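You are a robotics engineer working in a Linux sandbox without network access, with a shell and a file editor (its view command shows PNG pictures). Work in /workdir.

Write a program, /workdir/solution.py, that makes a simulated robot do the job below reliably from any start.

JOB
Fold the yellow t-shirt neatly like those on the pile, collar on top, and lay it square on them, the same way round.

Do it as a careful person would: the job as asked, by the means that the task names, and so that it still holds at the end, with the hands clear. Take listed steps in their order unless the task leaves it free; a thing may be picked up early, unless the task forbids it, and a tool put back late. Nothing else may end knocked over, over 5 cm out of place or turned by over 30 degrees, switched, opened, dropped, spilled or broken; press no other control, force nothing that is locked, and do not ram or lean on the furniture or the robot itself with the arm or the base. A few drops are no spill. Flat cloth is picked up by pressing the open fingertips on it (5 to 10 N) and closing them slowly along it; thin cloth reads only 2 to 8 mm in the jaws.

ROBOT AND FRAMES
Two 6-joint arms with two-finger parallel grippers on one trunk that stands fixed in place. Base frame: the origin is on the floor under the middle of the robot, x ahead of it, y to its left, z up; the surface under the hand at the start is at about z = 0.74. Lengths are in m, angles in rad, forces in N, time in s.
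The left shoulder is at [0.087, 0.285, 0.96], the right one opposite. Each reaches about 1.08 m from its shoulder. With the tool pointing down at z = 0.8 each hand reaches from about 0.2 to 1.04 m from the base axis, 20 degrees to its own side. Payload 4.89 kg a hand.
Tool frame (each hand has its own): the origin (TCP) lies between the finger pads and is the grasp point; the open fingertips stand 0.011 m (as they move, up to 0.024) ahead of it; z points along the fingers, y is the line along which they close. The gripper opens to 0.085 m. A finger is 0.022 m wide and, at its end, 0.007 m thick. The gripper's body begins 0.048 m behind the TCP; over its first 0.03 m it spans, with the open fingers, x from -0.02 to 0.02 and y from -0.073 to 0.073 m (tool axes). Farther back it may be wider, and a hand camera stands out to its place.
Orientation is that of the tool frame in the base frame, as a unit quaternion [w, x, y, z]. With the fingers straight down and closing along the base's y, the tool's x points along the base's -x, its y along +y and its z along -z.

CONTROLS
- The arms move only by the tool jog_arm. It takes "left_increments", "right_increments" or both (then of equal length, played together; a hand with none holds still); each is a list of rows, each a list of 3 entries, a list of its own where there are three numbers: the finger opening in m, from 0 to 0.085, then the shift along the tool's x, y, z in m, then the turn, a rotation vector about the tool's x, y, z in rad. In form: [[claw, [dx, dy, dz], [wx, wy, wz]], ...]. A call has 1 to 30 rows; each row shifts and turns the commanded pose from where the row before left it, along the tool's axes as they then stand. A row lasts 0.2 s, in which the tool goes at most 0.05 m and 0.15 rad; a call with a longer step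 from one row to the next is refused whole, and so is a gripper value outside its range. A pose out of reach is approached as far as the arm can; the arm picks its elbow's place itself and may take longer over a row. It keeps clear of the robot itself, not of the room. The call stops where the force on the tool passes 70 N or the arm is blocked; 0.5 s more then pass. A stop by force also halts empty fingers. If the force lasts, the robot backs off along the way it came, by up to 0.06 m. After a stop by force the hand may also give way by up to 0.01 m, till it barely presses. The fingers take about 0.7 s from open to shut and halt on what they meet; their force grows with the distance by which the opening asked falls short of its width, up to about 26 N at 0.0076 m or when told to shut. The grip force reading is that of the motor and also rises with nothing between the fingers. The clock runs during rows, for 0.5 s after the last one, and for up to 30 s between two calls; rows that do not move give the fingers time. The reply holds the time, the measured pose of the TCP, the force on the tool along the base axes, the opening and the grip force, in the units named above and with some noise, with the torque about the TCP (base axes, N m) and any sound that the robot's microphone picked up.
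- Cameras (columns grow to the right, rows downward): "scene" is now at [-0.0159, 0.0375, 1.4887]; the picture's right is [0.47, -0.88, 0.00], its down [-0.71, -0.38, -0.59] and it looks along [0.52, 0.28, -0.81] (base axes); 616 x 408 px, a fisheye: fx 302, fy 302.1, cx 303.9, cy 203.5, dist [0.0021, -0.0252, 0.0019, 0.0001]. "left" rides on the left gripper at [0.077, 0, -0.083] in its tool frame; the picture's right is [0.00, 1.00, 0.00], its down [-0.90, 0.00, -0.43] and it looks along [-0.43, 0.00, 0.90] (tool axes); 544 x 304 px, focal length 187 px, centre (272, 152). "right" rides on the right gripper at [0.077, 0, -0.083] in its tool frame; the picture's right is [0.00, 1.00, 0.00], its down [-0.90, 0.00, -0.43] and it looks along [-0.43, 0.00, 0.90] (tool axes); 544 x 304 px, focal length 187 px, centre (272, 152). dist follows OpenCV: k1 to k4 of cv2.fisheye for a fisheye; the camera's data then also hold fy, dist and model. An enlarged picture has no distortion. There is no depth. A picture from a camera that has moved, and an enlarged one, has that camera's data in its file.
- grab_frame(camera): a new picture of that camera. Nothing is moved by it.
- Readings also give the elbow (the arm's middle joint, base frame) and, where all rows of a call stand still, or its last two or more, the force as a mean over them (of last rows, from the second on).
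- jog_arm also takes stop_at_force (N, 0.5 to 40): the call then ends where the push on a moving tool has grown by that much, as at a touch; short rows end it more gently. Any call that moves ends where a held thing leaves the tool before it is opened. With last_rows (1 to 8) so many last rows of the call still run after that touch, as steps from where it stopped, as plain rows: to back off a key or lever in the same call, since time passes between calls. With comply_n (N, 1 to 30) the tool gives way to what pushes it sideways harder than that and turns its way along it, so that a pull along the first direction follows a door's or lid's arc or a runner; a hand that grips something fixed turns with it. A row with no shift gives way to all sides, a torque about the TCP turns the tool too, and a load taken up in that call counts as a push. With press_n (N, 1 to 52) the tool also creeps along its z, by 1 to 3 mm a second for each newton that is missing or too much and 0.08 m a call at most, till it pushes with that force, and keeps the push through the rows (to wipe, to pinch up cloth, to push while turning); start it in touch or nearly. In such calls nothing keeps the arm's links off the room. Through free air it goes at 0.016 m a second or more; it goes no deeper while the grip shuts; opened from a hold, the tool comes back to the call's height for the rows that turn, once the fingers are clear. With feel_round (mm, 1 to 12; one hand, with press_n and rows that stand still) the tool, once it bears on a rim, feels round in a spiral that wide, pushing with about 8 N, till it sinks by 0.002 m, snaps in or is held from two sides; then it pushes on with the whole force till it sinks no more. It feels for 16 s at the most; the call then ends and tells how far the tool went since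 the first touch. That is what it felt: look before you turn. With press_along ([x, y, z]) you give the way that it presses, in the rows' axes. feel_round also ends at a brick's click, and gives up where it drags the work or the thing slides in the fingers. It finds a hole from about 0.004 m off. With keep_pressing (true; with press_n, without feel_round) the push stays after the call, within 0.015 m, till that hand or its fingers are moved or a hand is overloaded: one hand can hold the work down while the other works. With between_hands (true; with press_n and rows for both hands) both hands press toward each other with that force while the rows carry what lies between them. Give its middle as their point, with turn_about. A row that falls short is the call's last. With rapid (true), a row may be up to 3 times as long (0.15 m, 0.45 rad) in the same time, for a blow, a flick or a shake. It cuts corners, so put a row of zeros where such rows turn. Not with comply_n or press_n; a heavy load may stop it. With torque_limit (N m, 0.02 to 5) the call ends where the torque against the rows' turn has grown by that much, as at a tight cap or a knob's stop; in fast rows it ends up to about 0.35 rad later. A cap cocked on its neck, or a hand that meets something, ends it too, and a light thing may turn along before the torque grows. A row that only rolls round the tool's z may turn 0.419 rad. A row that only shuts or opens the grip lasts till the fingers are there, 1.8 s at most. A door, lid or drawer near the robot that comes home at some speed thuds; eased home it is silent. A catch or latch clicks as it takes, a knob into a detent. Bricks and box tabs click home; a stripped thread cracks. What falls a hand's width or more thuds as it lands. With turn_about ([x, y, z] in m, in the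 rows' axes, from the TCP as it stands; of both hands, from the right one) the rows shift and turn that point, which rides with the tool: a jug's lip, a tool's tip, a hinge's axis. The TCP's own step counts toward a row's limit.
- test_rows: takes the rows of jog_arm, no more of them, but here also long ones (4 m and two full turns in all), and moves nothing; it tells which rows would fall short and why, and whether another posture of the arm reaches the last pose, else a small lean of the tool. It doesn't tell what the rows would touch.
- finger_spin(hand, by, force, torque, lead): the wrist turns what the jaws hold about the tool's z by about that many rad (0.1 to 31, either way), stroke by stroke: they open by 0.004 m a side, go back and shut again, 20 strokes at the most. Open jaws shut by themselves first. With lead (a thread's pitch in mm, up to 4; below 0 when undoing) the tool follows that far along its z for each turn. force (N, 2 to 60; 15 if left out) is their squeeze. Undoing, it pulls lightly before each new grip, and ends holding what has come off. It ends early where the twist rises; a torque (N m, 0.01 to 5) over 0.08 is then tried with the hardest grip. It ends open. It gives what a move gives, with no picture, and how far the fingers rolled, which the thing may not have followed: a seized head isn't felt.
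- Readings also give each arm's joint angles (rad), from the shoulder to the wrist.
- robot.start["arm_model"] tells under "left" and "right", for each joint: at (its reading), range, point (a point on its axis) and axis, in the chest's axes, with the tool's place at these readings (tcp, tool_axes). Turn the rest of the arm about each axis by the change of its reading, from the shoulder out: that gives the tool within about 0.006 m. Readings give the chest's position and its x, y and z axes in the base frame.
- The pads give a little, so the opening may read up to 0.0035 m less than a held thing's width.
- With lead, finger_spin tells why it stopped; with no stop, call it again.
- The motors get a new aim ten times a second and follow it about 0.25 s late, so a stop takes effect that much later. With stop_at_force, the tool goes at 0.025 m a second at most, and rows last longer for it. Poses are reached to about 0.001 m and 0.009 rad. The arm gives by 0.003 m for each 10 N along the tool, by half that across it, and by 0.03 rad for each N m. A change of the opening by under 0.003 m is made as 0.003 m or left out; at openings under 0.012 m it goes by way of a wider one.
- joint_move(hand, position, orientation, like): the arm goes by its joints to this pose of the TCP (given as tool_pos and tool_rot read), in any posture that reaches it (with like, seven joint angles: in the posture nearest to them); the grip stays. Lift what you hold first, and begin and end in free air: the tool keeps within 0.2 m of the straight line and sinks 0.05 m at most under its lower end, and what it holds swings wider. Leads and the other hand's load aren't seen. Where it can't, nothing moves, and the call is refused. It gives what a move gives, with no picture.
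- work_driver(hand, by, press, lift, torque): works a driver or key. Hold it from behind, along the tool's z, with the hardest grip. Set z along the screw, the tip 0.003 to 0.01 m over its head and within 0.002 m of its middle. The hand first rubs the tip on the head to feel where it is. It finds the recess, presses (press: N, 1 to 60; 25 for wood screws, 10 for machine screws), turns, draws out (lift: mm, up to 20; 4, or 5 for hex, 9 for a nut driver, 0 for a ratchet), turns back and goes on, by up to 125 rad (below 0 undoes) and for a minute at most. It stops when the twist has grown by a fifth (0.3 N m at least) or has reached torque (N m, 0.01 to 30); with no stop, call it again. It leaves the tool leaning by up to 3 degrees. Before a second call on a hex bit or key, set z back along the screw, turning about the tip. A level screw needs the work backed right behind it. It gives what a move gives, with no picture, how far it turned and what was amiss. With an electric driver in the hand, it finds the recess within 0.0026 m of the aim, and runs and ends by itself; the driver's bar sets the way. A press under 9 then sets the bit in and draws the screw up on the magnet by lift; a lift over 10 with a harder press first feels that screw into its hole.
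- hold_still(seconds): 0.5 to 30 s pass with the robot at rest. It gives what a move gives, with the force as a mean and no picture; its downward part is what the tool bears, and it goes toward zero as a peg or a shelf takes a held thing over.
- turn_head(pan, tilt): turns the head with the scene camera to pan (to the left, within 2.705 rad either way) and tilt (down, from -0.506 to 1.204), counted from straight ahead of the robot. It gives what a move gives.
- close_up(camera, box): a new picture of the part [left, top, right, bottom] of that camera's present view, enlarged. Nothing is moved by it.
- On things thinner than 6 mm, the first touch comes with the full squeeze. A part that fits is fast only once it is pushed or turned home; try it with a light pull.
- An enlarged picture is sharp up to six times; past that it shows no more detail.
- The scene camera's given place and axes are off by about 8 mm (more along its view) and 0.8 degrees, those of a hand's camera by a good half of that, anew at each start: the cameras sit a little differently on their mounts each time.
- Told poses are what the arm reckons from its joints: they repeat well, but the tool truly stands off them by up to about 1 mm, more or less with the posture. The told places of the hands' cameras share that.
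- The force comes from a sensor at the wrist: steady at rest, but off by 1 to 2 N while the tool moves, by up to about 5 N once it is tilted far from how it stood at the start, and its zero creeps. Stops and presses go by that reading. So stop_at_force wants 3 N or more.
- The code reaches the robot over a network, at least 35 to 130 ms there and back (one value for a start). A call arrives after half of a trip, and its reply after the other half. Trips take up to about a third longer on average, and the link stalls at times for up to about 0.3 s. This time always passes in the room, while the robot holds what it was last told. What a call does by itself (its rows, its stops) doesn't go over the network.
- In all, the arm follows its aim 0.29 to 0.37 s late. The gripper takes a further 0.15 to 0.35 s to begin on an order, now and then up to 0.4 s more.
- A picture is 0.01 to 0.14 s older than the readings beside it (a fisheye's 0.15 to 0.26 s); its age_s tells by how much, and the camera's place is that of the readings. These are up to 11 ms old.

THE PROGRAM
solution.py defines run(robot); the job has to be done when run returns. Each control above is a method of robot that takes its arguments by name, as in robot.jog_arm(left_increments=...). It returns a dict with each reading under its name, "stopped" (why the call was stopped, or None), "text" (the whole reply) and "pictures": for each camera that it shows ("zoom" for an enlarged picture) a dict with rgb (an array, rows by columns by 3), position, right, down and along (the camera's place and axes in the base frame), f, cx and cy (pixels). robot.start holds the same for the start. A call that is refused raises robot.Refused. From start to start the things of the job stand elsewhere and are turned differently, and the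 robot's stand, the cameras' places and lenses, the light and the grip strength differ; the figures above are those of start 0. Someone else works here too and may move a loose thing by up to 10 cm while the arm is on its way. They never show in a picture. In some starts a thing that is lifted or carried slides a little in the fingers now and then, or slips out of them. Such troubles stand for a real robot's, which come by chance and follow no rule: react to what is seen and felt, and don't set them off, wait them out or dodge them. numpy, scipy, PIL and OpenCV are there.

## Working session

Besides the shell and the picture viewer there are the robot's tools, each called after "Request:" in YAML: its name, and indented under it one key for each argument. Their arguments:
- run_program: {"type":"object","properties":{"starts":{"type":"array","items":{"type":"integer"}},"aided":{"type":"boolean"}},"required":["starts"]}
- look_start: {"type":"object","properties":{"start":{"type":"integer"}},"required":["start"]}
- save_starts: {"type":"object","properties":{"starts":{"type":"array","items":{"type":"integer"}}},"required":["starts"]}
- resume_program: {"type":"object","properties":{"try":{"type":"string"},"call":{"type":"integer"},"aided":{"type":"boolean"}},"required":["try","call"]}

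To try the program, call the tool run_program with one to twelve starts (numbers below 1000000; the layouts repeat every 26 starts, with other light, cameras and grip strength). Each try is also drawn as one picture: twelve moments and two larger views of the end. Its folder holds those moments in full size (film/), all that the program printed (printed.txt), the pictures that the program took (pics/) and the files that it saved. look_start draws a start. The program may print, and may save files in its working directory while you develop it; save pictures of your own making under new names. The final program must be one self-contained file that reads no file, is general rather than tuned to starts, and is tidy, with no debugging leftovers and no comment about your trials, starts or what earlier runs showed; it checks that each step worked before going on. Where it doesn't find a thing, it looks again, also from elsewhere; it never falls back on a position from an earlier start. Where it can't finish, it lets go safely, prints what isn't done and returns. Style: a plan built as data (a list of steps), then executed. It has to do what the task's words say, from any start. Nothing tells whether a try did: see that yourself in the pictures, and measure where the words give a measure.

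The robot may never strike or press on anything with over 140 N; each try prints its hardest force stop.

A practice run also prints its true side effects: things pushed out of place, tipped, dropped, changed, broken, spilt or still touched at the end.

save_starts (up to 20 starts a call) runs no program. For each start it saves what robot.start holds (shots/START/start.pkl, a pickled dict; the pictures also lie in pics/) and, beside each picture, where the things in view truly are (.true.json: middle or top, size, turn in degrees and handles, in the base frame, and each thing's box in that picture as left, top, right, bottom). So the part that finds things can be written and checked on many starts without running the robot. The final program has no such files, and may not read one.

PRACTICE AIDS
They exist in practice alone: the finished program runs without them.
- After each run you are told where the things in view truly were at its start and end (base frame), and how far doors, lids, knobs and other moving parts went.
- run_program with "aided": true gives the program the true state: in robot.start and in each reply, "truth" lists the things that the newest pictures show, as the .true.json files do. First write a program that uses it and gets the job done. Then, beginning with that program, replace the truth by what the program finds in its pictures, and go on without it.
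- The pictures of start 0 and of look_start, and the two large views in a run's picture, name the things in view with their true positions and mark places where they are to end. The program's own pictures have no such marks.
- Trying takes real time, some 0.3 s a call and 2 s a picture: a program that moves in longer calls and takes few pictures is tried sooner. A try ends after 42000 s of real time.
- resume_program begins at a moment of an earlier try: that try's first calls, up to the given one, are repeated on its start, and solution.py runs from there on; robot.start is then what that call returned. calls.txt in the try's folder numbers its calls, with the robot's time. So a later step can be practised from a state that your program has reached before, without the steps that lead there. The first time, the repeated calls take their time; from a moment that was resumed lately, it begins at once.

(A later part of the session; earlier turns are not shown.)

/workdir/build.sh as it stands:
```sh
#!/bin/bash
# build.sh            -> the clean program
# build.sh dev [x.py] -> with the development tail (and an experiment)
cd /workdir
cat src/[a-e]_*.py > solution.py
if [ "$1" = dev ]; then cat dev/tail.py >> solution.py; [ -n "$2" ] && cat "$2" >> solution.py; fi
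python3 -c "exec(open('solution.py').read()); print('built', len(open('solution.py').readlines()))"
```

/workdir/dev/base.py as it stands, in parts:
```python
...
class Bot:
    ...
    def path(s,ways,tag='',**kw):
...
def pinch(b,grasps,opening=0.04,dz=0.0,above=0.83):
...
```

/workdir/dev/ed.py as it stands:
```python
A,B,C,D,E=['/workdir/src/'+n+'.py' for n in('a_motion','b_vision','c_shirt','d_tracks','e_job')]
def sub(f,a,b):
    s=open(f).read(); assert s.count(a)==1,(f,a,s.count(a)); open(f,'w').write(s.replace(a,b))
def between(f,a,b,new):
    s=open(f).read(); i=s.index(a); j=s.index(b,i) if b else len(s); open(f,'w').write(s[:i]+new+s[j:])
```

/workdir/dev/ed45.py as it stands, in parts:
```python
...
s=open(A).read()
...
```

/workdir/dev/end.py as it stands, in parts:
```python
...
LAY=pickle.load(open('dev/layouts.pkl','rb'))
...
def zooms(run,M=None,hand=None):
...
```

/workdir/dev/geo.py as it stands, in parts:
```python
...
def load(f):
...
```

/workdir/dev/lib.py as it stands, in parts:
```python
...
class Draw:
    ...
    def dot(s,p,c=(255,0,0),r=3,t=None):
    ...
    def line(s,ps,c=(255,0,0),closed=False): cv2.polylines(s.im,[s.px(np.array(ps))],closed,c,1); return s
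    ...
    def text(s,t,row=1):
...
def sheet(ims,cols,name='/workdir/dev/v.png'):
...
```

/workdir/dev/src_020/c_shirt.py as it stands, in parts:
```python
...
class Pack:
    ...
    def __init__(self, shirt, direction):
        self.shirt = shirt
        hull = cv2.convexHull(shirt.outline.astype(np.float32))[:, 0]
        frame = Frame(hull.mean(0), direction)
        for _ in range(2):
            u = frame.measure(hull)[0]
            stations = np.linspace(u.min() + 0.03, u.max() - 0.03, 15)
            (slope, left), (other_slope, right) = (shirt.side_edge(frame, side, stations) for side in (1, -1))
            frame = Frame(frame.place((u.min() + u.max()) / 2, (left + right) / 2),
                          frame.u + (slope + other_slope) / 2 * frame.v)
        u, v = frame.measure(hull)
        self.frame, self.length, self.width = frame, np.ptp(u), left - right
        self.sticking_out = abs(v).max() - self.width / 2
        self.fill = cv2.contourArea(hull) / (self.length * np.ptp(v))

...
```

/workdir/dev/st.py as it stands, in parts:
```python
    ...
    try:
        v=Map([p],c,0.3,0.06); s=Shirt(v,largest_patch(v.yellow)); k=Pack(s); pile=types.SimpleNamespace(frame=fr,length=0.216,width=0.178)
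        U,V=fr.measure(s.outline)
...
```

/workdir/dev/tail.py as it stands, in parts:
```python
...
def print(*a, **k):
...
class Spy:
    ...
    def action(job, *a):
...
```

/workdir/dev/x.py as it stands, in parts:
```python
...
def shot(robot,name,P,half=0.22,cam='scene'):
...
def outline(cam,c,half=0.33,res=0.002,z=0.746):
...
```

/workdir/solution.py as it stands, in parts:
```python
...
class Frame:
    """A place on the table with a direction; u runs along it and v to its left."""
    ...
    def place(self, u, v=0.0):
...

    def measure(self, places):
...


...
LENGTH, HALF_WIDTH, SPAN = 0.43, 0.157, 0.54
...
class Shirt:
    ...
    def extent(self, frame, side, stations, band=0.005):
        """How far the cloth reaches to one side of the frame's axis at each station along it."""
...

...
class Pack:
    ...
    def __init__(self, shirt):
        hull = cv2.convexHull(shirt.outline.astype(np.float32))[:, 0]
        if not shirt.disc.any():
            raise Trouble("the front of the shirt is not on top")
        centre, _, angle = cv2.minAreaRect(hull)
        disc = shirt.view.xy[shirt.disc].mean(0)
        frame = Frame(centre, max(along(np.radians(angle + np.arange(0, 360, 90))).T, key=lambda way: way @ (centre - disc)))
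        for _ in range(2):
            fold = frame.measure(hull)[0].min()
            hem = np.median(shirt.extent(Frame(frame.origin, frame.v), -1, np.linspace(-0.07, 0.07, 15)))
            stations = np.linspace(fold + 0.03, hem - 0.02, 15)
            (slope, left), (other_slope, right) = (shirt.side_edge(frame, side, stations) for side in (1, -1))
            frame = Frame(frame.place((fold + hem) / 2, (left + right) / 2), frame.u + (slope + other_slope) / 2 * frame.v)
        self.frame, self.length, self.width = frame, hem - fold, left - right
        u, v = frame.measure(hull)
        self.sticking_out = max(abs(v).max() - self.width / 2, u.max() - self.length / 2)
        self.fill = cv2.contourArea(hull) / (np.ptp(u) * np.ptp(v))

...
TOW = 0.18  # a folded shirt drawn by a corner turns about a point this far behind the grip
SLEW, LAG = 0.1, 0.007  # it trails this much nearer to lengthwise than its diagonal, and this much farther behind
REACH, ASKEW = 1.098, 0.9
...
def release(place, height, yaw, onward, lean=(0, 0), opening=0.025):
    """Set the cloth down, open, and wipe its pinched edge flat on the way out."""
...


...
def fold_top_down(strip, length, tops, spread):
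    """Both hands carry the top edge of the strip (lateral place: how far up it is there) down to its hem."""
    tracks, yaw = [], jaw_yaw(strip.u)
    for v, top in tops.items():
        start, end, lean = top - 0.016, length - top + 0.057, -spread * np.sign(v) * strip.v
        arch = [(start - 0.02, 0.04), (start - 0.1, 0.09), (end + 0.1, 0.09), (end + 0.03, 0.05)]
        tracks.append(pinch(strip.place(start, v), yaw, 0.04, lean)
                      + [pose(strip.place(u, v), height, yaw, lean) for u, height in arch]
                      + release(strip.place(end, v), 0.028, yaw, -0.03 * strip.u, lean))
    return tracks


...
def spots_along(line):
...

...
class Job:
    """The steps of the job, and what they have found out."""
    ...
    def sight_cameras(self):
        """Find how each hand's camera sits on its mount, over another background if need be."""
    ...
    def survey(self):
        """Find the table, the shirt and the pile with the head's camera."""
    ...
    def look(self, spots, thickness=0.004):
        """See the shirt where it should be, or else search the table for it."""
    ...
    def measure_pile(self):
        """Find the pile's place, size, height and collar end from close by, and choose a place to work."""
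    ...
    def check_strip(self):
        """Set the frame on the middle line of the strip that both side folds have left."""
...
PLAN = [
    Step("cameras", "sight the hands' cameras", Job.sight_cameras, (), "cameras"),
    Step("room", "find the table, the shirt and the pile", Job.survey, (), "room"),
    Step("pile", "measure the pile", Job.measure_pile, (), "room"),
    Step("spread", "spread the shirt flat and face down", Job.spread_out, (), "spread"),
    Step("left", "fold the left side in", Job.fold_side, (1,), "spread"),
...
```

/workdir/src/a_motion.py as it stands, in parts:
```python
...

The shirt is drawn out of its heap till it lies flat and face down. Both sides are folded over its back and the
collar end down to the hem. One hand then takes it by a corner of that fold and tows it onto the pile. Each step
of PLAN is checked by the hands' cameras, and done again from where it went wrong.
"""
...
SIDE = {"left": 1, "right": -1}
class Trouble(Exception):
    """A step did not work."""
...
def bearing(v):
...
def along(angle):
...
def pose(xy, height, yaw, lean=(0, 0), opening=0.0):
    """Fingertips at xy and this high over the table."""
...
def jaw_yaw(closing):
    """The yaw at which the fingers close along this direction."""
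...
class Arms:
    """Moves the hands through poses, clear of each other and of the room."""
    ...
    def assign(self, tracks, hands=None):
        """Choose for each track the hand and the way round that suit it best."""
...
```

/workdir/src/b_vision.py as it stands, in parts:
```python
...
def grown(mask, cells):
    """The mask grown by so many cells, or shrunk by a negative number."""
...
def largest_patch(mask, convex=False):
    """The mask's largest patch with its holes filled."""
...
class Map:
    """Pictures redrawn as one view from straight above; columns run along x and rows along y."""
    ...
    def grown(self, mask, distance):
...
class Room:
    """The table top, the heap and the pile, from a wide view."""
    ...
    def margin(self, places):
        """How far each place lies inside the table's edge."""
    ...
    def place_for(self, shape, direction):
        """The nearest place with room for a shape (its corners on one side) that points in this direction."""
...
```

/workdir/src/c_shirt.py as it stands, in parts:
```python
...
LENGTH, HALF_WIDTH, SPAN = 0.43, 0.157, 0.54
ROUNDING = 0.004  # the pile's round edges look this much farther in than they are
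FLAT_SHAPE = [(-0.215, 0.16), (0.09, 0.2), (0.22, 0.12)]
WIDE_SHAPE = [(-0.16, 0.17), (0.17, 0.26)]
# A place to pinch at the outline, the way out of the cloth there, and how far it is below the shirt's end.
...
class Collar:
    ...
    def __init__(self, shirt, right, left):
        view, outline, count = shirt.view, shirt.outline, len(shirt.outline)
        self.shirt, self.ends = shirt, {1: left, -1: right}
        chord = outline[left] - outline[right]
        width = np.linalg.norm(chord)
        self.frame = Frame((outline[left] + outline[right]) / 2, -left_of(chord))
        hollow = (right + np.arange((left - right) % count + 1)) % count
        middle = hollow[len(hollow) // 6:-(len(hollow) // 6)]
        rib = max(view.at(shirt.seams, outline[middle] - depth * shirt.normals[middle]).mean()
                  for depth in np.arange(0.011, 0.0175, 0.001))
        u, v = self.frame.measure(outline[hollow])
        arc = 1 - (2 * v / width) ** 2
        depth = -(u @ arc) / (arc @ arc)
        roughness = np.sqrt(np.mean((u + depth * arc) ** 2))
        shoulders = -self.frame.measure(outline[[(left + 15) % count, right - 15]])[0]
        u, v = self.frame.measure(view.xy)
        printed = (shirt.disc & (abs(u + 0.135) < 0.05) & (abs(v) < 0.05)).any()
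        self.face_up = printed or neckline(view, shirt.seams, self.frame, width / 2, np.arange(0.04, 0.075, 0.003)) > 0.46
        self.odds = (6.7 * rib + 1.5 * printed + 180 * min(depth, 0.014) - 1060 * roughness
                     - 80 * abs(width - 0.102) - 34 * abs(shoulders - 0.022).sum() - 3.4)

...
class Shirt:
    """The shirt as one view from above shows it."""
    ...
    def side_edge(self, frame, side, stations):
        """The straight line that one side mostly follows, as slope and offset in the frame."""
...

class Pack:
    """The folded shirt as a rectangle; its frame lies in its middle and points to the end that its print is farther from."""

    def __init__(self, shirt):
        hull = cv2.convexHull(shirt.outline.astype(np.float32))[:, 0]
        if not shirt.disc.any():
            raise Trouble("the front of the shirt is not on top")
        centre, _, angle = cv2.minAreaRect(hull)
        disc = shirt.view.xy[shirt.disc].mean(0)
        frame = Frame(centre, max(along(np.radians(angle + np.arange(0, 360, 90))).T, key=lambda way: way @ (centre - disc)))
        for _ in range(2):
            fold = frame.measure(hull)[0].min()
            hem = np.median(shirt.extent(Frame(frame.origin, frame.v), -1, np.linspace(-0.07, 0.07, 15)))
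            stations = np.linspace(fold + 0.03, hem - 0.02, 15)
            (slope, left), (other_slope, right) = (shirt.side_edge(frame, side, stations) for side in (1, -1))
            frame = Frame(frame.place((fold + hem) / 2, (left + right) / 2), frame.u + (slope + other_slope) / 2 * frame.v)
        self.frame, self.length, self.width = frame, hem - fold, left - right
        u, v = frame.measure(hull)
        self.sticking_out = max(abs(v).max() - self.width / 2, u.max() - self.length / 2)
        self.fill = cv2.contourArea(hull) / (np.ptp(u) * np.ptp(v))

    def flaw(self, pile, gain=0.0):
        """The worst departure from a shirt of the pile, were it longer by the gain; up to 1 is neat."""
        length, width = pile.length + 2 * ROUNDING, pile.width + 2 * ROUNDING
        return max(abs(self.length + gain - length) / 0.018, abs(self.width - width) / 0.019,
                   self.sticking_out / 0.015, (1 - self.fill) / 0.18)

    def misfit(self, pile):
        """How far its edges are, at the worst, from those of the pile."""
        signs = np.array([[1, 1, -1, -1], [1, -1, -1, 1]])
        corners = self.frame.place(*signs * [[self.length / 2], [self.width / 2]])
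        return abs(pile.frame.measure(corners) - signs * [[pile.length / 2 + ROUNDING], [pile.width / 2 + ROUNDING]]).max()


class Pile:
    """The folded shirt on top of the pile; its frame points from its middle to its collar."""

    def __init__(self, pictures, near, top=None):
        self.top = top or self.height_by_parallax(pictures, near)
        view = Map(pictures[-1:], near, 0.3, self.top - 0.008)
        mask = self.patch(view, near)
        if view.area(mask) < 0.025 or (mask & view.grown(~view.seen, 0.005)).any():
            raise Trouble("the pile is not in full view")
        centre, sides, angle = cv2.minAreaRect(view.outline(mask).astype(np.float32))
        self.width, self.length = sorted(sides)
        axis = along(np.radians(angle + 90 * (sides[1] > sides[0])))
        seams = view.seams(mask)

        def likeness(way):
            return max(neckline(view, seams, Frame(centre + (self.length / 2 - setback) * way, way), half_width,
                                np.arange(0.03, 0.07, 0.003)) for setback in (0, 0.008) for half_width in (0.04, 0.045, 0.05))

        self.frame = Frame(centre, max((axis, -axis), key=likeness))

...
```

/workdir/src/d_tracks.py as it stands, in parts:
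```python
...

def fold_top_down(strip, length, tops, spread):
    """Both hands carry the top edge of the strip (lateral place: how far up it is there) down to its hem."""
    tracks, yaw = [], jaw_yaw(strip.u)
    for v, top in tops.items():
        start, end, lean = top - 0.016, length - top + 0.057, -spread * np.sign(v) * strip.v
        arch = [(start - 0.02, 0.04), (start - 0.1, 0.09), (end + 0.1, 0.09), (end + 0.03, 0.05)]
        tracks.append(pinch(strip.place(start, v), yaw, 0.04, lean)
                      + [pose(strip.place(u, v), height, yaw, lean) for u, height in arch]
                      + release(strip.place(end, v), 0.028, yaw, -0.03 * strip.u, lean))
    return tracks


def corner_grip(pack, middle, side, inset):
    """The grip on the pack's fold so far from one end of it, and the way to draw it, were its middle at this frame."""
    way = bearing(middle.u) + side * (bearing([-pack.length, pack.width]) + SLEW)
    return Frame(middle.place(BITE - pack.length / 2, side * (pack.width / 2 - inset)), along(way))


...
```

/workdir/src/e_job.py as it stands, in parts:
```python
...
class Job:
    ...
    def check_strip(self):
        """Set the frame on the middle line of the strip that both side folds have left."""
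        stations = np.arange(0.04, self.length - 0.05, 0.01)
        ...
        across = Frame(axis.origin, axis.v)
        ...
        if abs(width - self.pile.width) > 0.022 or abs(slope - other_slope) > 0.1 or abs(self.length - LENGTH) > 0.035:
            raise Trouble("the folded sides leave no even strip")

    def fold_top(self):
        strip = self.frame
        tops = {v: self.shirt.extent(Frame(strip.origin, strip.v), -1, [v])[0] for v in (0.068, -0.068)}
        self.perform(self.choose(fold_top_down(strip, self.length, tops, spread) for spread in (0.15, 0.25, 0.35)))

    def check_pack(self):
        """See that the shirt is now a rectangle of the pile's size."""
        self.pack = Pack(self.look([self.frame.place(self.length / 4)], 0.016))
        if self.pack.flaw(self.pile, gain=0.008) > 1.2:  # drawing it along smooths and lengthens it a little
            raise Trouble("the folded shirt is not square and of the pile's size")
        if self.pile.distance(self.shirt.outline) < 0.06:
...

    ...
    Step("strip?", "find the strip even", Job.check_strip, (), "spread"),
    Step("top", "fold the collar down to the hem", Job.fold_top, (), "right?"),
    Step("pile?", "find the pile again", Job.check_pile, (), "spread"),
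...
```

```bash
cd /workdir; cp solution.py dev/solution_042.py; for n in 277 278 280 282 283 288 294 298 299 300 305 307; do echo $n $(grep close_up runs/042_start$n/calls.txt | tail -6 | head -1) total $(tail -1 runs/042_start$n/calls.txt); done; head -3 runs/042_start298/calls.txt
cat > dev/r1.py <<'EOF'
def side_shot(robot, job, name, P):
    shot(robot, name, P, 0.2)
def main(robot):
    job = Job(robot); job.sight_cameras(); job.survey(); job.measure_pile()
    job.frame = Frame(job.work.place(-LENGTH / 2), job.work.u); job.look(spots_along(job.frame), 0.007)
    try: job.check_strip()
    except Trouble as t:
        print(t); job.look(spots_along(job.frame), 0.007); job.check_strip()
    labels = [s.label for s in PLAN]
    for step in PLAN[labels.index('top'):]:
        try: step.action(job, *step.arguments)
        except Trouble as t: print(step.label, t)
    print('truth', robot.tee)
EOF
python3 - <<'EOF'
import sys; sys.path.insert(0,'dev')
from ed import *
sub(D,'length - top + 0.057, -spread','length - top - 0.008, -spread')
sub(D,'''release(strip.place(end, v), 0.028, yaw''','''release(strip.place(end, v), 0.018, yaw''')
sub(D,'''(end + 0.03, 0.05)]''','''(end + 0.03, 0.045)]''')
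sub(C,'''            fold = frame.measure(hull)[0].min()
            hem = np.median(shirt.extent(Frame(frame.origin, frame.v), -1, np.linspace(-0.07, 0.07, 15)))
            stations = np.linspace(fold + 0.03, hem - 0.02, 15)
''','''            u = frame.measure(hull)[0]
            fold, collar = u.min(), u.max()
            stations = np.linspace(fold + 0.03, collar - 0.045, 15)
''')
sub(C,'frame.place((fold + hem) / 2, (left','frame.place((fold + collar) / 2, (left')
sub(C,'frame, hem - fold, left - right','frame, collar - fold, left - right')
sub(C,'self.sticking_out = max(abs(v).max() - self.width / 2, u.max() - self.length / 2)','self.sticking_out = abs(v).max() - self.width / 2')
sub(D,'SLEW, LAG = 0.1, 0.007','SLEW, LAG = 0.065, 0.007')
EOF
./build.sh dev dev/r1.py
```

```text
277 100 210.6 s close_up total 116 255.1 s jog_arm
278 75 162.7 s close_up total 91 209.3 s jog_arm
280 94 204.3 s close_up total 110 251.1 s jog_arm
282 121 272.1 s close_up total 137 319.8 s jog_arm
283 80 168.1 s close_up total 96 214.9 s jog_arm
288 106 242.2 s close_up total 126 302.1 s jog_arm
294 103 231.5 s close_up total 123 301.4 s jog_arm
298 94 216.9 s close_up total 110 271.6 s jog_arm
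299 83 185.1 s close_up total 99 227.5 s jog_arm
300 287 696.4 s close_up total 303 742.5 s jog_arm
305 82 181.3 s close_up total 101 237.8 s jog_arm
307 75 162.3 s close_up total 91 206.0 s jog_arm
1 0.1 s grab_frame
2 0.4 s grab_frame
3 3.2 s jog_arm
built 1532
```

Request:
resume_program:
  try: "042_start278"
  call: 75
  aided: true

```text
start 278: the program ran to its end; ended at 230 s after 32 calls; force stops 0; side effects: none; picture: runs/043_start278/film.png
truly, at the start (base frame, m): yellow t-shirt middle [0.575, 0.029, 0.774], its own corners (two of the hem, then the upper outer ends) [[0.567, -0.006, 0.741], [0.552, 0.051, 0.741], [0.507, 0.103, 0.741], [0.635, 0.001, 0.741]], the middle of its top edge [0.563, 0.058, 0.803], 17% lying open
truly, at the end (base frame, m): yellow t-shirt middle [0.477, -0.672, 0.795], its own corners (two of the hem, then the upper outer ends) [[0.561, -0.647, 0.789], [0.553, -0.7, 0.79], [0.504, -0.647, 0.794], [0.495, -0.702, 0.791]], the middle of its top edge [0.578, -0.685, 0.784], 26% lying open
Offset [-0.01  -0.005 -0.04   0.214  0.178  0.481  0.018]
truth {'name': 'yellow t-shirt', 'centre': [0.477, -0.672, 0.795], 'corners': [[0.388, -0.58, 0.809], [0.384, -0.751, 0.808], [0.578, -0.761, 0.794], [0.585, -0.597, 0.801]], 'top_z': 0.816, 'own_corners': [[0.561, -0.647, 0.789], [0.553, -0.7, 0.79], [0.504, -0.647, 0.794], [0.495, -0.702, 0.791]], 'lies_open': 0.26, 'neck': [0.578, -0.685, 0.784]}
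```

```bash
cd /workdir; ls runs/043_start278; python3 - <<'EOF'
import cv2,glob,numpy as np
fs=sorted(glob.glob('/workdir/runs/043_start278/v*.png')); print(fs)
ims=[cv2.imread(f) for f in fs if 'pile' not in f]
cv2.imwrite('/workdir/dev/v.png',np.hstack(ims[-3:]))
EOF
grep -E "PACK|PILE|LOOK" runs/043_start278/log.txt | cut -c1-420
```

```text
calls.txt
film
film.png
log.txt
look01_.pkl
look03_check_pack.pkl
look04_check_stack.pkl
pics
pile02.pkl
printed.txt
solution.py
v01_.png
v02_pile.png
v03_check_pack.png
v04_check_stack.png
['/workdir/runs/043_start278/v01_.png', '/workdir/runs/043_start278/v02_pile.png', '/workdir/runs/043_start278/v03_check_pack.png', '/workdir/runs/043_start278/v04_check_stack.png']
[  861] LOOK 1 call 16 area 0.071 {'name': 'yellow t-shirt', 'centre': [0.549, -0.016, 0.749], 'corners': [[0.365, 0.055, 0.749], [0.367, -0.109, 0.745], [0.77, -0.082, 0.753], [0.769, 0.08, 0.748]], 'top_z': 0.771, 'own_corners': [[0.768, 0.025, 0.758], [0.764, -0.035, 0.749], [0.45, -0.003, 0.762], [0.447, -0.059, 0.762]], 'lies_open': 0.49, 'neck': [0.371, -0.032, 0.742]}
[ 1016] PILE [ 0.493 -0.669] [1.    0.031] 0.214 0.176 0.046 {'folded red t-shirt': {'name': 'folded red t-shirt', 'centre': [0.495, -0.664, 0.771], 'size': [0.189, 0.229, 0.021], 'yaw': -89.0, 'tilt': 0, 'foot_top_z': [0.761, 0.782]}, 'folded teal t-shirt': {'name': 'folded teal t-shirt', 'centre': [0.505, -0.66, 0.75], 'size': [0.189, 0.229, 0.021], 'yaw': -91.0, 'tilt': 0, 'foot_top_z': [0.738, 0.762]}}
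[ 1021] LOOK 3 call 24 area 0.035 {'name': 'yellow t-shirt', 'centre': [0.702, -0.004, 0.754], 'corners': [[0.602, 0.074, 0.77], [0.616, -0.099, 0.752], [0.82, -0.067, 0.755], [0.796, 0.085, 0.753]], 'top_z': 0.778, 'own_corners': [[0.776, 0.027, 0.748], [0.777, -0.022, 0.748], [0.724, 0.022, 0.752], [0.723, -0.033, 0.749]], 'lies_open': 0.25, 'neck': [0.805, 0.004, 0.745]}
[ 1021] PACK {'frame': (array([ 0.714, -0.006]), array([0.99 , 0.138])), 'length': 0.219, 'width': 0.175, 'sticking_out': 0.004, 'fill': 0.915}
[ 1207] LOOK 4 call 31 area 0.036 {'name': 'yellow t-shirt', 'centre': [0.477, -0.672, 0.795], 'corners': [[0.388, -0.58, 0.809], [0.384, -0.751, 0.808], [0.578, -0.761, 0.794], [0.585, -0.597, 0.801]], 'top_z': 0.816, 'own_corners': [[0.561, -0.647, 0.789], [0.553, -0.7, 0.79], [0.504, -0.647, 0.794], [0.495, -0.702, 0.791]], 'lies_open': 0.26, 'neck': [0.578, -0.685, 0.784]}
[ 1207] PACK {'frame': (array([ 0.484, -0.674]), array([ 1.   , -0.009])), 'length': 0.214, 'width': 0.178, 'sticking_out': 0.001, 'fill': 0.952}
```

View /workdir/dev/v.png

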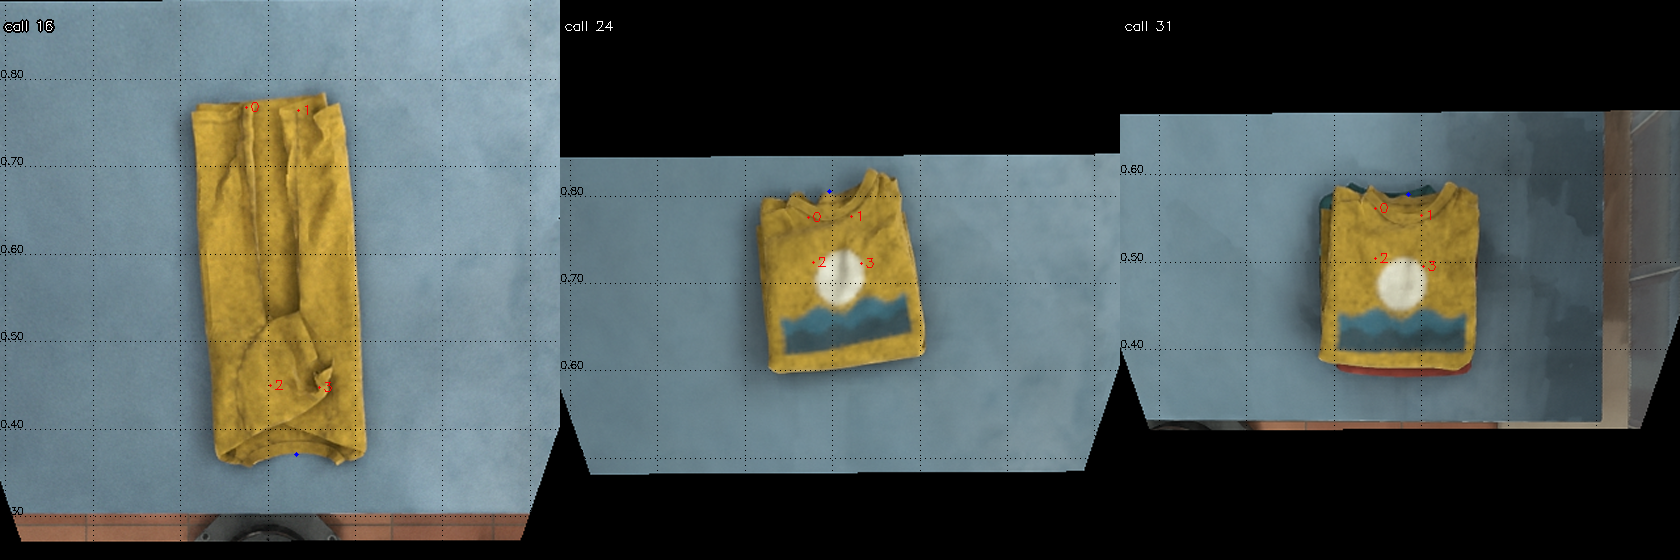

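```bash
cd /workdir; cat > dev/lk.py <<'EOF'
"""looks of dev runs, enlarged: lk.py size cols pkl..."""
exec(open('/workdir/dev/lib.py').read())
import pickle
S,C=int(sys.argv[1]),int(sys.argv[2]); ims=[]
for f in sys.argv[3:]:
    D=pickle.load(open(f,'rb')); h=0.06 if 'stack' in f else 0.014 if 'pack' in f else 0.007
    half=0.16 if ('stack' in f or 'pack' in f) else 0.25
    v=Map(D['pictures'],D['middle'],half,h,0.0007); d=Draw(v,S).text(f.split('/')[-2],0)
    if D['tee']:
        for j,p in enumerate(D['tee']['own_corners']): d.dot(p,r=1,t=j)
        d.dot(D['tee']['neck'],(0,0,255),2)
    if 'stack' in f:
        n=int(f.split('start')[1].split('/')[0]); c,u=pickle.load(open('dev/layouts.pkl','rb'))[n%26][:2]
        d.line(Frame(c,u).place(np.array([1,1,-1,-1])*0.229/2,np.array([1,-1,-1,1])*0.189/2),(0,0,0),True)
    ims.append(d)
sheet(ims,C)
EOF
python3 dev/lk.py 620 3 runs/043_start278/look*.pkl; grep -A12 "STEP fold the collar" runs/043_start278/log.txt | cut -c1-260; cat runs/043_start278/calls.txt | tail -36 | tr '\n' ';'
```

```text
[  861] STEP fold the collar down to the hem call 16
[  861] PERFORM {'right': array([ 0.381, -0.095,  0.76 ,  1.64 , -0.01 ,  0.15 ,  0.04 ]), 'left': array([ 0.377,  0.041,  0.76 , -1.501,  0.01 , -0.15 ,  0.04 ])}
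[  864]   #17 t=186.0 l:[0.376 0.044 0.895] F[-0.4, 0.2, 0.4] w0.04 r:[ 0.381 -0.098  0.894] F[-0.1, 0.3, 0.4] w0.0403 
[  950]   #19 t=193.1 l:[0.378 0.045 0.769] F[1.8, 0.5, 11.5] w0.0048 r:[ 0.383 -0.098  0.769] F[0.7, 1.2, 8.7] w0.0039 
[ 1012]   #20 t=197.8 l:[0.801 0.075 0.894] F[-1.0, 0.6, -1.0] w0.0252 r:[ 0.816 -0.068  0.894] F[0.1, -0.3, -0.3] w0.0249 
[ 1012] STEP find the pile again call 20
[ 1016]   #21 t=202.2 l:[0.359 0.31  1.022] F[0.0, 0.3, -0.4] w0.0252 r:[ 0.497 -0.672  1.159] F[0.2, -0.1, 0.2] w0.0851 
[ 1016] PILE [ 0.493 -0.669] [1.    0.031] 0.214 0.176 0.046 {'folded red t-shirt': {'name': 'folded red t-shirt', 'centre': [0.495, -0.664, 0.771], 'size': [0.189, 0.229, 0.021], 'yaw': -89.0, 'tilt': 0, 'foot_top_z': [0.761, 0.782]}, 'folded teal t-shirt': {
[ 1016] STEP find the shirt neatly folded call 22
[ 1020]   #23 t=206.4 l:[0.359 0.31  1.023] F[-0.2, 0.2, -0.2] w0.0252 r:[ 0.671 -0.005  1.114] F[0.1, -0.2, 0.1] w0.0851 
[ 1021] LOOK 3 call 24 area 0.035 {'name': 'yellow t-shirt', 'centre': [0.702, -0.004, 0.754], 'corners': [[0.602, 0.074, 0.77], [0.616, -0.099, 0.752], [0.82, -0.067, 0.755], [0.796, 0.085, 0.753]], 'top_z': 0.778, 'own_corners': [[0.776, 0.027, 0.748], [0.77
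[ 1021] PACK {'frame': (array([ 0.714, -0.006]), array([0.99 , 0.138])), 'length': 0.219, 'width': 0.175, 'sticking_out': 0.004, 'fill': 0.915}
[ 1021] STEP draw it onto the pile call 24
72 160.5 s jog_arm;73 160.6 s close_up;74 162.6 s jog_arm;75 162.7 s close_up;76 162.8 s grab_frame;77 165.1 s jog_arm;78 165.2 s grab_frame;79 165.4 s grab_frame;80 168.4 s jog_arm;81 169.5 s turn_head;82 170.7 s hold_still;83 170.8 s grab_frame;84 173.6 s jog_arm;85 173.7 s close_up;86 175.2 s jog_arm;87 175.4 s close_up;88 179.1 s jog_arm;89 179.2 s close_up;90 181.2 s jog_arm;91 181.3 s close_up;92 186.0 s jog_arm;93 186.1 s close_up;94 193.1 s jog_arm;95 197.8 s jog_arm;96 202.2 s jog_arm;97 202.3 s close_up;98 206.4 s jog_arm;99 206.5 s close_up;100 209.6 s jog_arm;101 209.7 s close_up;102 213.3 s jog_arm;103 220.2 s jog_arm;104 223.7 s jog_arm;105 226.4 s jog_arm;106 226.6 s close_up;107 229.6 s jog_arm;
```

View /workdir/dev/v.png

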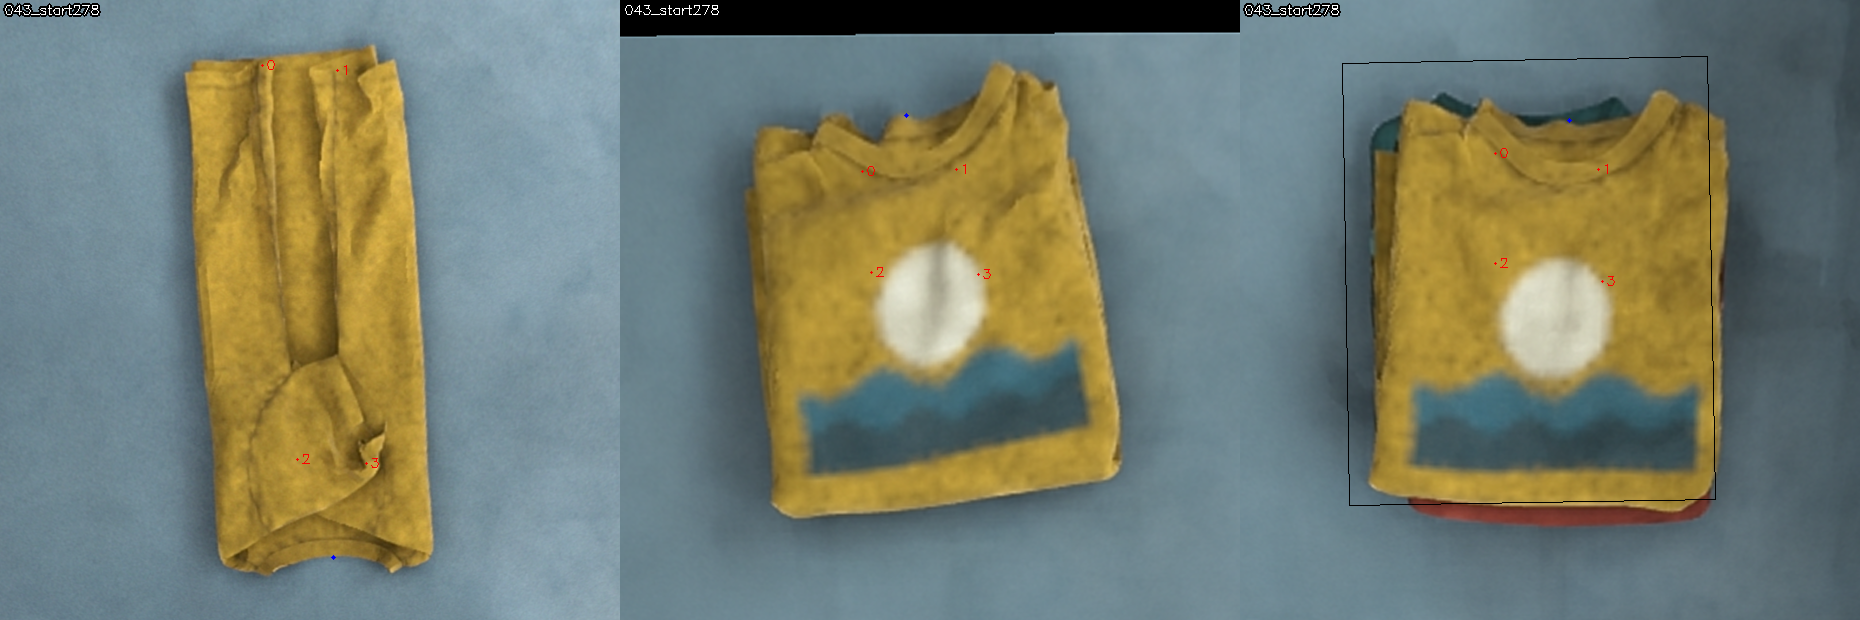

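```bash
cd /workdir; cat > dev/cc.py <<'EOF'
"""collar centring through the side folds of clean runs"""
__name__='x'; exec(open('/workdir/dev/end.py').read())
ims=[]
for run in sorted(glob.glob(f'runs/{sys.argv[1]}_*'),key=lambda r:int(r.split('start')[1])):
    n=int(run.split('start')[1]); Z=zooms(run); c,u=LAY[n%26][:2]
    high=[p for p in Z if p['position'][2]>1.08]
    # going back: stack, pack, pile, strip(2), half(2), flat(2)
    k=len(high)-3; row=[]; out=[]
    for name in('strip','half','flat'):
        pics=high[k-2:k]; k-=2
        v=Map(pics,[0.7,0],0.5,0.007); s=Shirt(v,largest_patch(v.yellow)); way=np.array([-1.0 if u[0]>0 else 1.0,0])
        col=s.collar(s.middle+0.2*way); d=Draw(Map(pics,s.middle,0.29,0.007),230).text(n,0)
        if col:
            f=Frame(s.middle,way); st=np.arange(-0.16,0.02 if name!='strip' else 0.15,0.01)
            (a,l),(b,r)=(s.side_edge(f,sd,st) for sd in(1,-1)); cu,cv=f.measure(col.frame.origin)
            if name=='half': 
                a,l=s.side_edge(f,1,np.arange(-0.16,0.16,0.01))
            out.append('%s: L@collar %3.0f R %3.0f | w@hem %3.0f sl %+.2f %+.2f'%(name,1000*(l+a*cu-cv),1000*(cv-r-b*cu),1000*(l-r-(a-b)*0.17),a,b)); d.dot(col.frame.origin)
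            d.line(f.place(np.array([-0.25,0.25]),l+a*np.array([-0.25,0.25])),(0,0,0)); d.line(f.place(np.array([-0.25,0.25]),r+b*np.array([-0.25,0.25])),(0,0,0))
        else: out.append(name+': none')
        row.append(d.im)
    print(n,' || '.join(out[::-1])); ims.append(np.hstack(row[::-1]))
sheet(ims,3)
EOF
python3 dev/cc.py 042
```

```text
277 flat: L@collar 155 R 161 | w@hem 317 sl +0.05 +0.05 || half: L@collar  96 R 172 | w@hem 253 sl +0.07 +0.03 || strip: L@collar 105 R  73 | w@hem 184 sl +0.07 +0.09
278 flat: L@collar 150 R 160 | w@hem 317 sl +0.08 +0.10 || half: L@collar  81 R 163 | w@hem 246 sl +0.06 +0.06 || strip: L@collar  85 R  88 | w@hem 177 sl +0.06 +0.07
280 flat: L@collar 140 R 175 | w@hem 321 sl +0.02 +0.04 || half: L@collar  97 R 179 | w@hem 252 sl +0.06 +0.00 || strip: L@collar  96 R  89 | w@hem 182 sl +0.06 +0.06
282 flat: L@collar 156 R 169 | w@hem 315 sl +0.01 -0.01 || half: L@collar  77 R 175 | w@hem 240 sl +0.00 -0.03 || strip: L@collar  79 R  91 | w@hem 176 sl +0.00 +0.01
283 flat: L@collar 153 R 157 | w@hem 314 sl +0.05 +0.06 || half: L@collar  83 R 161 | w@hem 240 sl +0.03 +0.02 || strip: L@collar  83 R  84 | w@hem 168 sl +0.02 +0.03
288 flat: L@collar 158 R 163 | w@hem 317 sl -0.05 -0.06 || half: L@collar  95 R 157 | w@hem 251 sl -0.04 -0.05 || strip: L@collar 101 R  85 | w@hem 176 sl -0.02 -0.05
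294 flat: L@collar 162 R 158 | w@hem 316 sl +0.07 +0.07 || half: L@collar  89 R 165 | w@hem 244 sl +0.05 +0.03 || strip: L@collar  91 R  92 | w@hem 175 sl +0.04 +0.03
298 flat: L@collar 145 R 155 | w@hem 320 sl -0.06 -0.01 || half: L@collar  90 R 156 | w@hem 248 sl -0.04 -0.03 || strip: L@collar  91 R  83 | w@hem 180 sl -0.04 -0.03
299 flat: L@collar 165 R 134 | w@hem 317 sl -0.14 -0.09 || half: L@collar  90 R 149 | w@hem 253 sl -0.16 -0.12 || strip: L@collar  93 R  90 | w@hem 185 sl -0.16 -0.15
300 flat: L@collar 169 R 145 | w@hem 318 sl -0.06 -0.05 || half: L@collar  88 R 151 | w@hem 252 sl -0.11 -0.07 || strip: L@collar  89 R  88 | w@hem 183 sl -0.10 -0.08
305 flat: L@collar 151 R 167 | w@hem 313 sl +0.07 +0.06 || half: L@collar  83 R 169 | w@hem 246 sl +0.06 +0.04 || strip: L@collar  88 R  85 | w@hem 177 sl +0.05 +0.06
307 flat: L@collar 165 R 128 | w@hem 329 sl -0.13 -0.03 || half: L@collar  91 R 134 | w@hem 245 sl -0.12 -0.07 || strip: L@collar  90 R 103 | w@hem 180 sl -0.10 -0.14
```

View /workdir/dev/v.png

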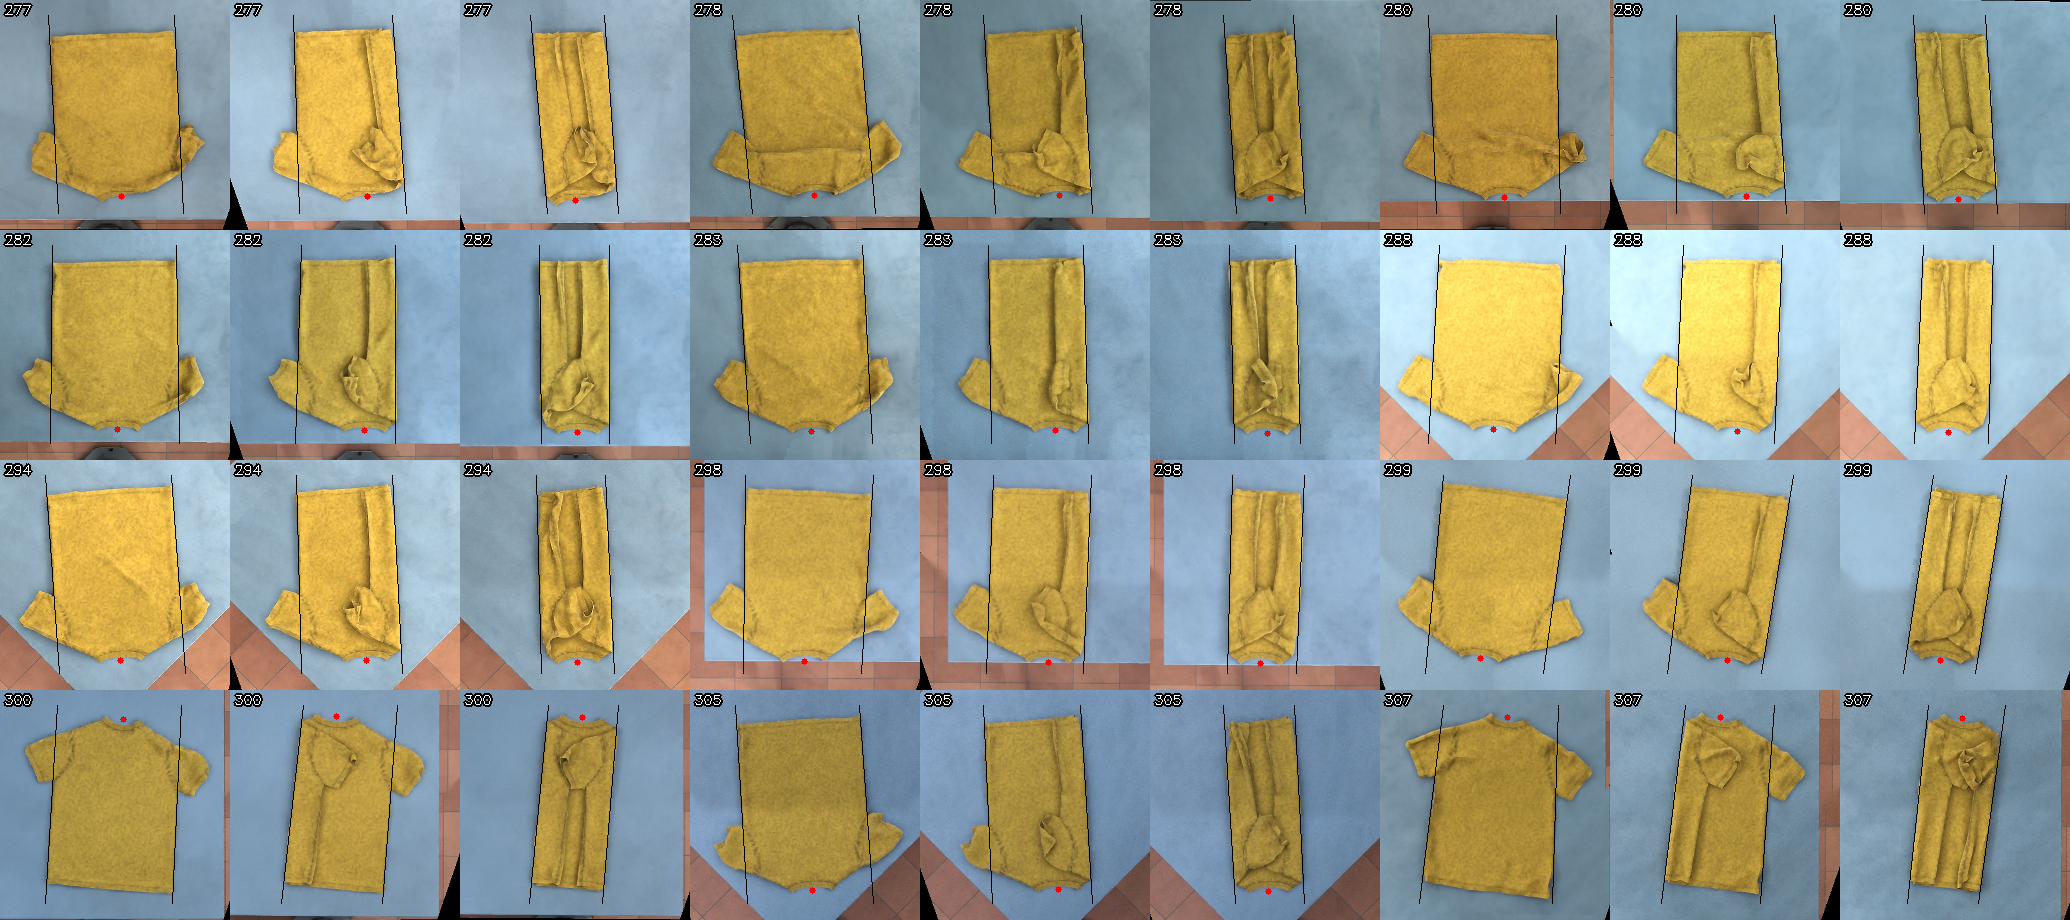

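```bash
cd /workdir; python3 - <<'EOF'
import sys; sys.path.insert(0,'dev')
from ed import *
sub(C,'''ROUNDING = 0.004  # the pile's round edges look this much farther in than they are
FLAT_SHAPE = [(-0.215, 0.16), (0.09, 0.2), (0.22, 0.12)]
''','''DISC_DEPTH = 0.135  # the disc of the print lies so far below the collar
ROUNDING = np.array([0.007, 0.004])  # the pile's ends and sides look this much farther in than they are
FLAT_SHAPE = [(-0.26, 0.09), (-0.215, 0.16), (0.09, 0.2), (0.22, 0.12)]  # with room beyond the hem for the last fold
''')
sub(C,'(abs(u + 0.135) < 0.05)','(abs(u + DISC_DEPTH) < 0.05)')
between(C,'class Pack:','class Pile:','''class Pack:
    """The folded shirt as a rectangle; its frame lies in its middle and points away from its print, to its collar."""

    def __init__(self, shirt):
        view, hull = shirt.view, cv2.convexHull(shirt.outline.astype(np.float32))[:, 0]
        if not shirt.disc.any():
            raise Trouble("the front of the shirt is not on top")
        printed = view.xy[view.grown(largest_patch(shirt.mask, convex=True) & ~view.yellow, -0.007)].mean(0)
        centre, _, angle = cv2.minAreaRect(hull)
        frame = Frame(centre, max(along(np.radians(angle + np.arange(0, 360, 90))).T, key=lambda way: way @ (centre - printed)))
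        for _ in range(2):
            u = frame.measure(hull)[0]
            fold, collar = u.min(), u.max()
            stations = np.linspace(fold + 0.03, collar - 0.045, 15)
            (slope, left), (other_slope, right) = (shirt.side_edge(frame, side, stations) for side in (1, -1))
            frame = Frame(frame.place((fold + collar) / 2, (left + right) / 2), frame.u + (slope + other_slope) / 2 * frame.v)
        self.frame, self.length, self.width = frame, collar - fold, left - right
        u, v = frame.measure(hull)
        self.sticking_out = abs(v).max() - self.width / 2
        self.fill = cv2.contourArea(hull) / (np.ptp(u) * np.ptp(v))
        disc, self.off_centre = frame.measure(np.median(view.xy[shirt.disc], 0))
        self.beyond_collar = self.length / 2 - disc - DISC_DEPTH

    def flaw(self, pile):
        """The worst departure from a shirt of the pile; up to 1 is neat."""
        return max(*abs([self.length, self.width] - pile.size) / 0.019, self.sticking_out / 0.015, (1 - self.fill) / 0.18,
                   abs(self.off_centre) / 0.02, abs(self.beyond_collar) / 0.03)

    def misfit(self, pile):
        """How far its edges are, at the worst, from those of the pile."""
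        signs = np.array([[1, 1], [1, -1], [-1, -1], [-1, 1]])
        corners = self.frame.place(*(signs * [self.length / 2, self.width / 2]).T)
        return abs(np.transpose(pile.frame.measure(corners)) - signs * pile.size / 2).max()


''')
sub(C,'''        self.width, self.length = sorted(sides)
''','''        self.width, self.length = sorted(sides)
        self.size = [self.length, self.width] + 2 * ROUNDING
''')
between(D,'def fold_top_down','def corner_grip','''def fold_top_down(strip, crease, tops, spread):
    """Both hands carry the strip's top edge (lateral place: how far up it is there) over a crease so far up the strip."""
    tracks, yaw = [], jaw_yaw(strip.u)
    for v, top in tops.items():
        start, lean = top - 0.016, -spread * np.sign(v) * strip.v
        end = 2 * crease - start
        arch = [(start - 0.02, 0.04), (start - 0.1, 0.09), (end + 0.1, 0.09), (end + 0.03, 0.04)]
        tracks.append(pinch(strip.place(start, v), yaw, 0.04, lean)
                      + [pose(strip.place(u, v), height, yaw, lean) for u, height in arch]
                      + release(strip.place(end, v), 0.014, yaw, -0.025 * strip.u, lean))
    return tracks


''')
sub(E,'''        strip = self.frame
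        tops =''','''        strip, crease = self.frame, self.length - self.pile.size[0] - 0.003
        tops =''')
sub(E,'fold_top_down(strip, self.length, tops, spread)','fold_top_down(strip, crease, tops, spread)')
sub(E,'''        self.pack = Pack(self.look([self.frame.place(self.length / 4)], 0.016))
        if self.pack.flaw(self.pile, gain=0.008) > 1.2:  # drawing it along smooths and lengthens it a little
''','''        self.pack = Pack(self.look([self.frame.place(self.length - 1.5 * self.pile.size[0])], 0.016))
        if self.pack.flaw(self.pile) > 1.2:  # drawing it along will smooth it a little
''')
sub(E,'''            raise Trouble("the folded sides leave no even strip")
''','''            raise Trouble("the folded sides leave no even strip")
        collar = self.shirt.collar(self.frame.place(self.length))
        if collar and abs(self.frame.measure(collar.frame.origin)[1]) > 0.014:
            raise Trouble("the collar is not in the middle of the strip")
''')
sub(E,'"fold the collar down to the hem"','"fold the collar down over the hem"')
sub(A,'''Both sides are folded over its back and the
collar end down to the hem. One hand then takes it by a corner of that fold and tows it onto the pile. Each step
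of PLAN is checked by the hands' cameras, and done again from where it went wrong.''','''Both sides are folded over its back and the
collar end down over the hem. One hand then takes it by a corner of that fold and tows it onto the pile. Each step
of PLAN is checked by the hands' cameras, and done again from where it went wrong.''')
EOF
sed -i 's/pile=types.SimpleNamespace(frame=fr,length=0.216,width=0.178)/pile=types.SimpleNamespace(frame=fr,size=np.array([0.229,0.189]))/' dev/end.py dev/st.py
cat > dev/t32.py <<'EOF'
__name__='x'; exec(open('/workdir/dev/end.py').read())
import types
rep={}
for h,s in SIDE.items():
    rep.update({h+'_grip_width':0.085,h+'_tool_rot':[0,0,1,0],h+'_tool_pos':np.array([0.5,0.3*s,1.05])})
arms=Arms(types.SimpleNamespace(start=rep))
for run in sorted(glob.glob('runs/042_*')):
    n=int(run.split('start')[1]); c,u=LAY[n%26][:2]
    f=sorted(glob.glob(run+'/pics/*_scene.png'))[1]; p=load(f); room=Room([p]); room.pile=c
    d=[-1 if u[0]>0 else 1,0]; w=room.place_for(FLAT_SHAPE,d); w0=room.place_for(FLAT_SHAPE[1:],d); out=[]
    for a in(-0.15,0,0.15):
      for off in(-0.04,0.04):
        fr=Frame(w.place(off),along(bearing(w.u)+a)); fr=Frame(fr.place(-0.215),fr.u)
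        out.append(min(arms.assign(fold_top_down(fr,0.2,{0.068:0.41,-0.068:0.41},s))[1] for s in(0.15,0.25,0.35)))
    print(n,n%26,w0.origin,w.origin,'margin at tips',room.margin(w.place(-0.215-0.045)).round(3),np.array(out))
EOF
python3 dev/t32.py
```

```text
277 17 [0.58 0.  ] [0.58 0.  ] margin at tips 0.165 [0. 0. 0. 0. 0. 0.]
278 18 [0.58 0.  ] [0.58 0.  ] margin at tips 0.175 [0. 0. 0. 0. 0. 0.]
280 20 [0.69 0.  ] [0.69 0.  ] margin at tips 0.19 [0. 0. 0. 0. 0. 0.]
282 22 [0.61 0.  ] [0.61 0.  ] margin at tips 0.205 [0. 0. 0. 0. 0. 0.]
283 23 [0.58 0.  ] [0.58 0.  ] margin at tips 0.105 [0. 0. 0. 0. 0. 0.]
288 2 [ 0.67 -0.07] [ 0.67 -0.07] margin at tips 0.259 [0. 0. 0. 0. 0. 0.]
294 8 [0.67 0.08] [0.67 0.08] margin at tips 0.249 [0. 0. 0. 0. 0. 0.]
298 12 [ 0.73 -0.14] [ 0.73 -0.14] margin at tips 0.2 [0.006 0.    0.    0.    0.    0.   ]
299 13 [0.58 0.  ] [0.58 0.  ] margin at tips 0.09 [0. 0. 0. 0. 0. 0.]
300 14 [0.58 0.  ] [0.6 0. ] margin at tips 0.045 [0. 0. 0. 0. 0. 0.]
305 19 [0.67 0.14] [0.67 0.14] margin at tips 0.242 [0. 0. 0. 0. 0. 0.]
307 21 [0.58 0.  ] [0.58 0.  ] margin at tips 0.14 [0. 0. 0. 0. 0. 0.]
```

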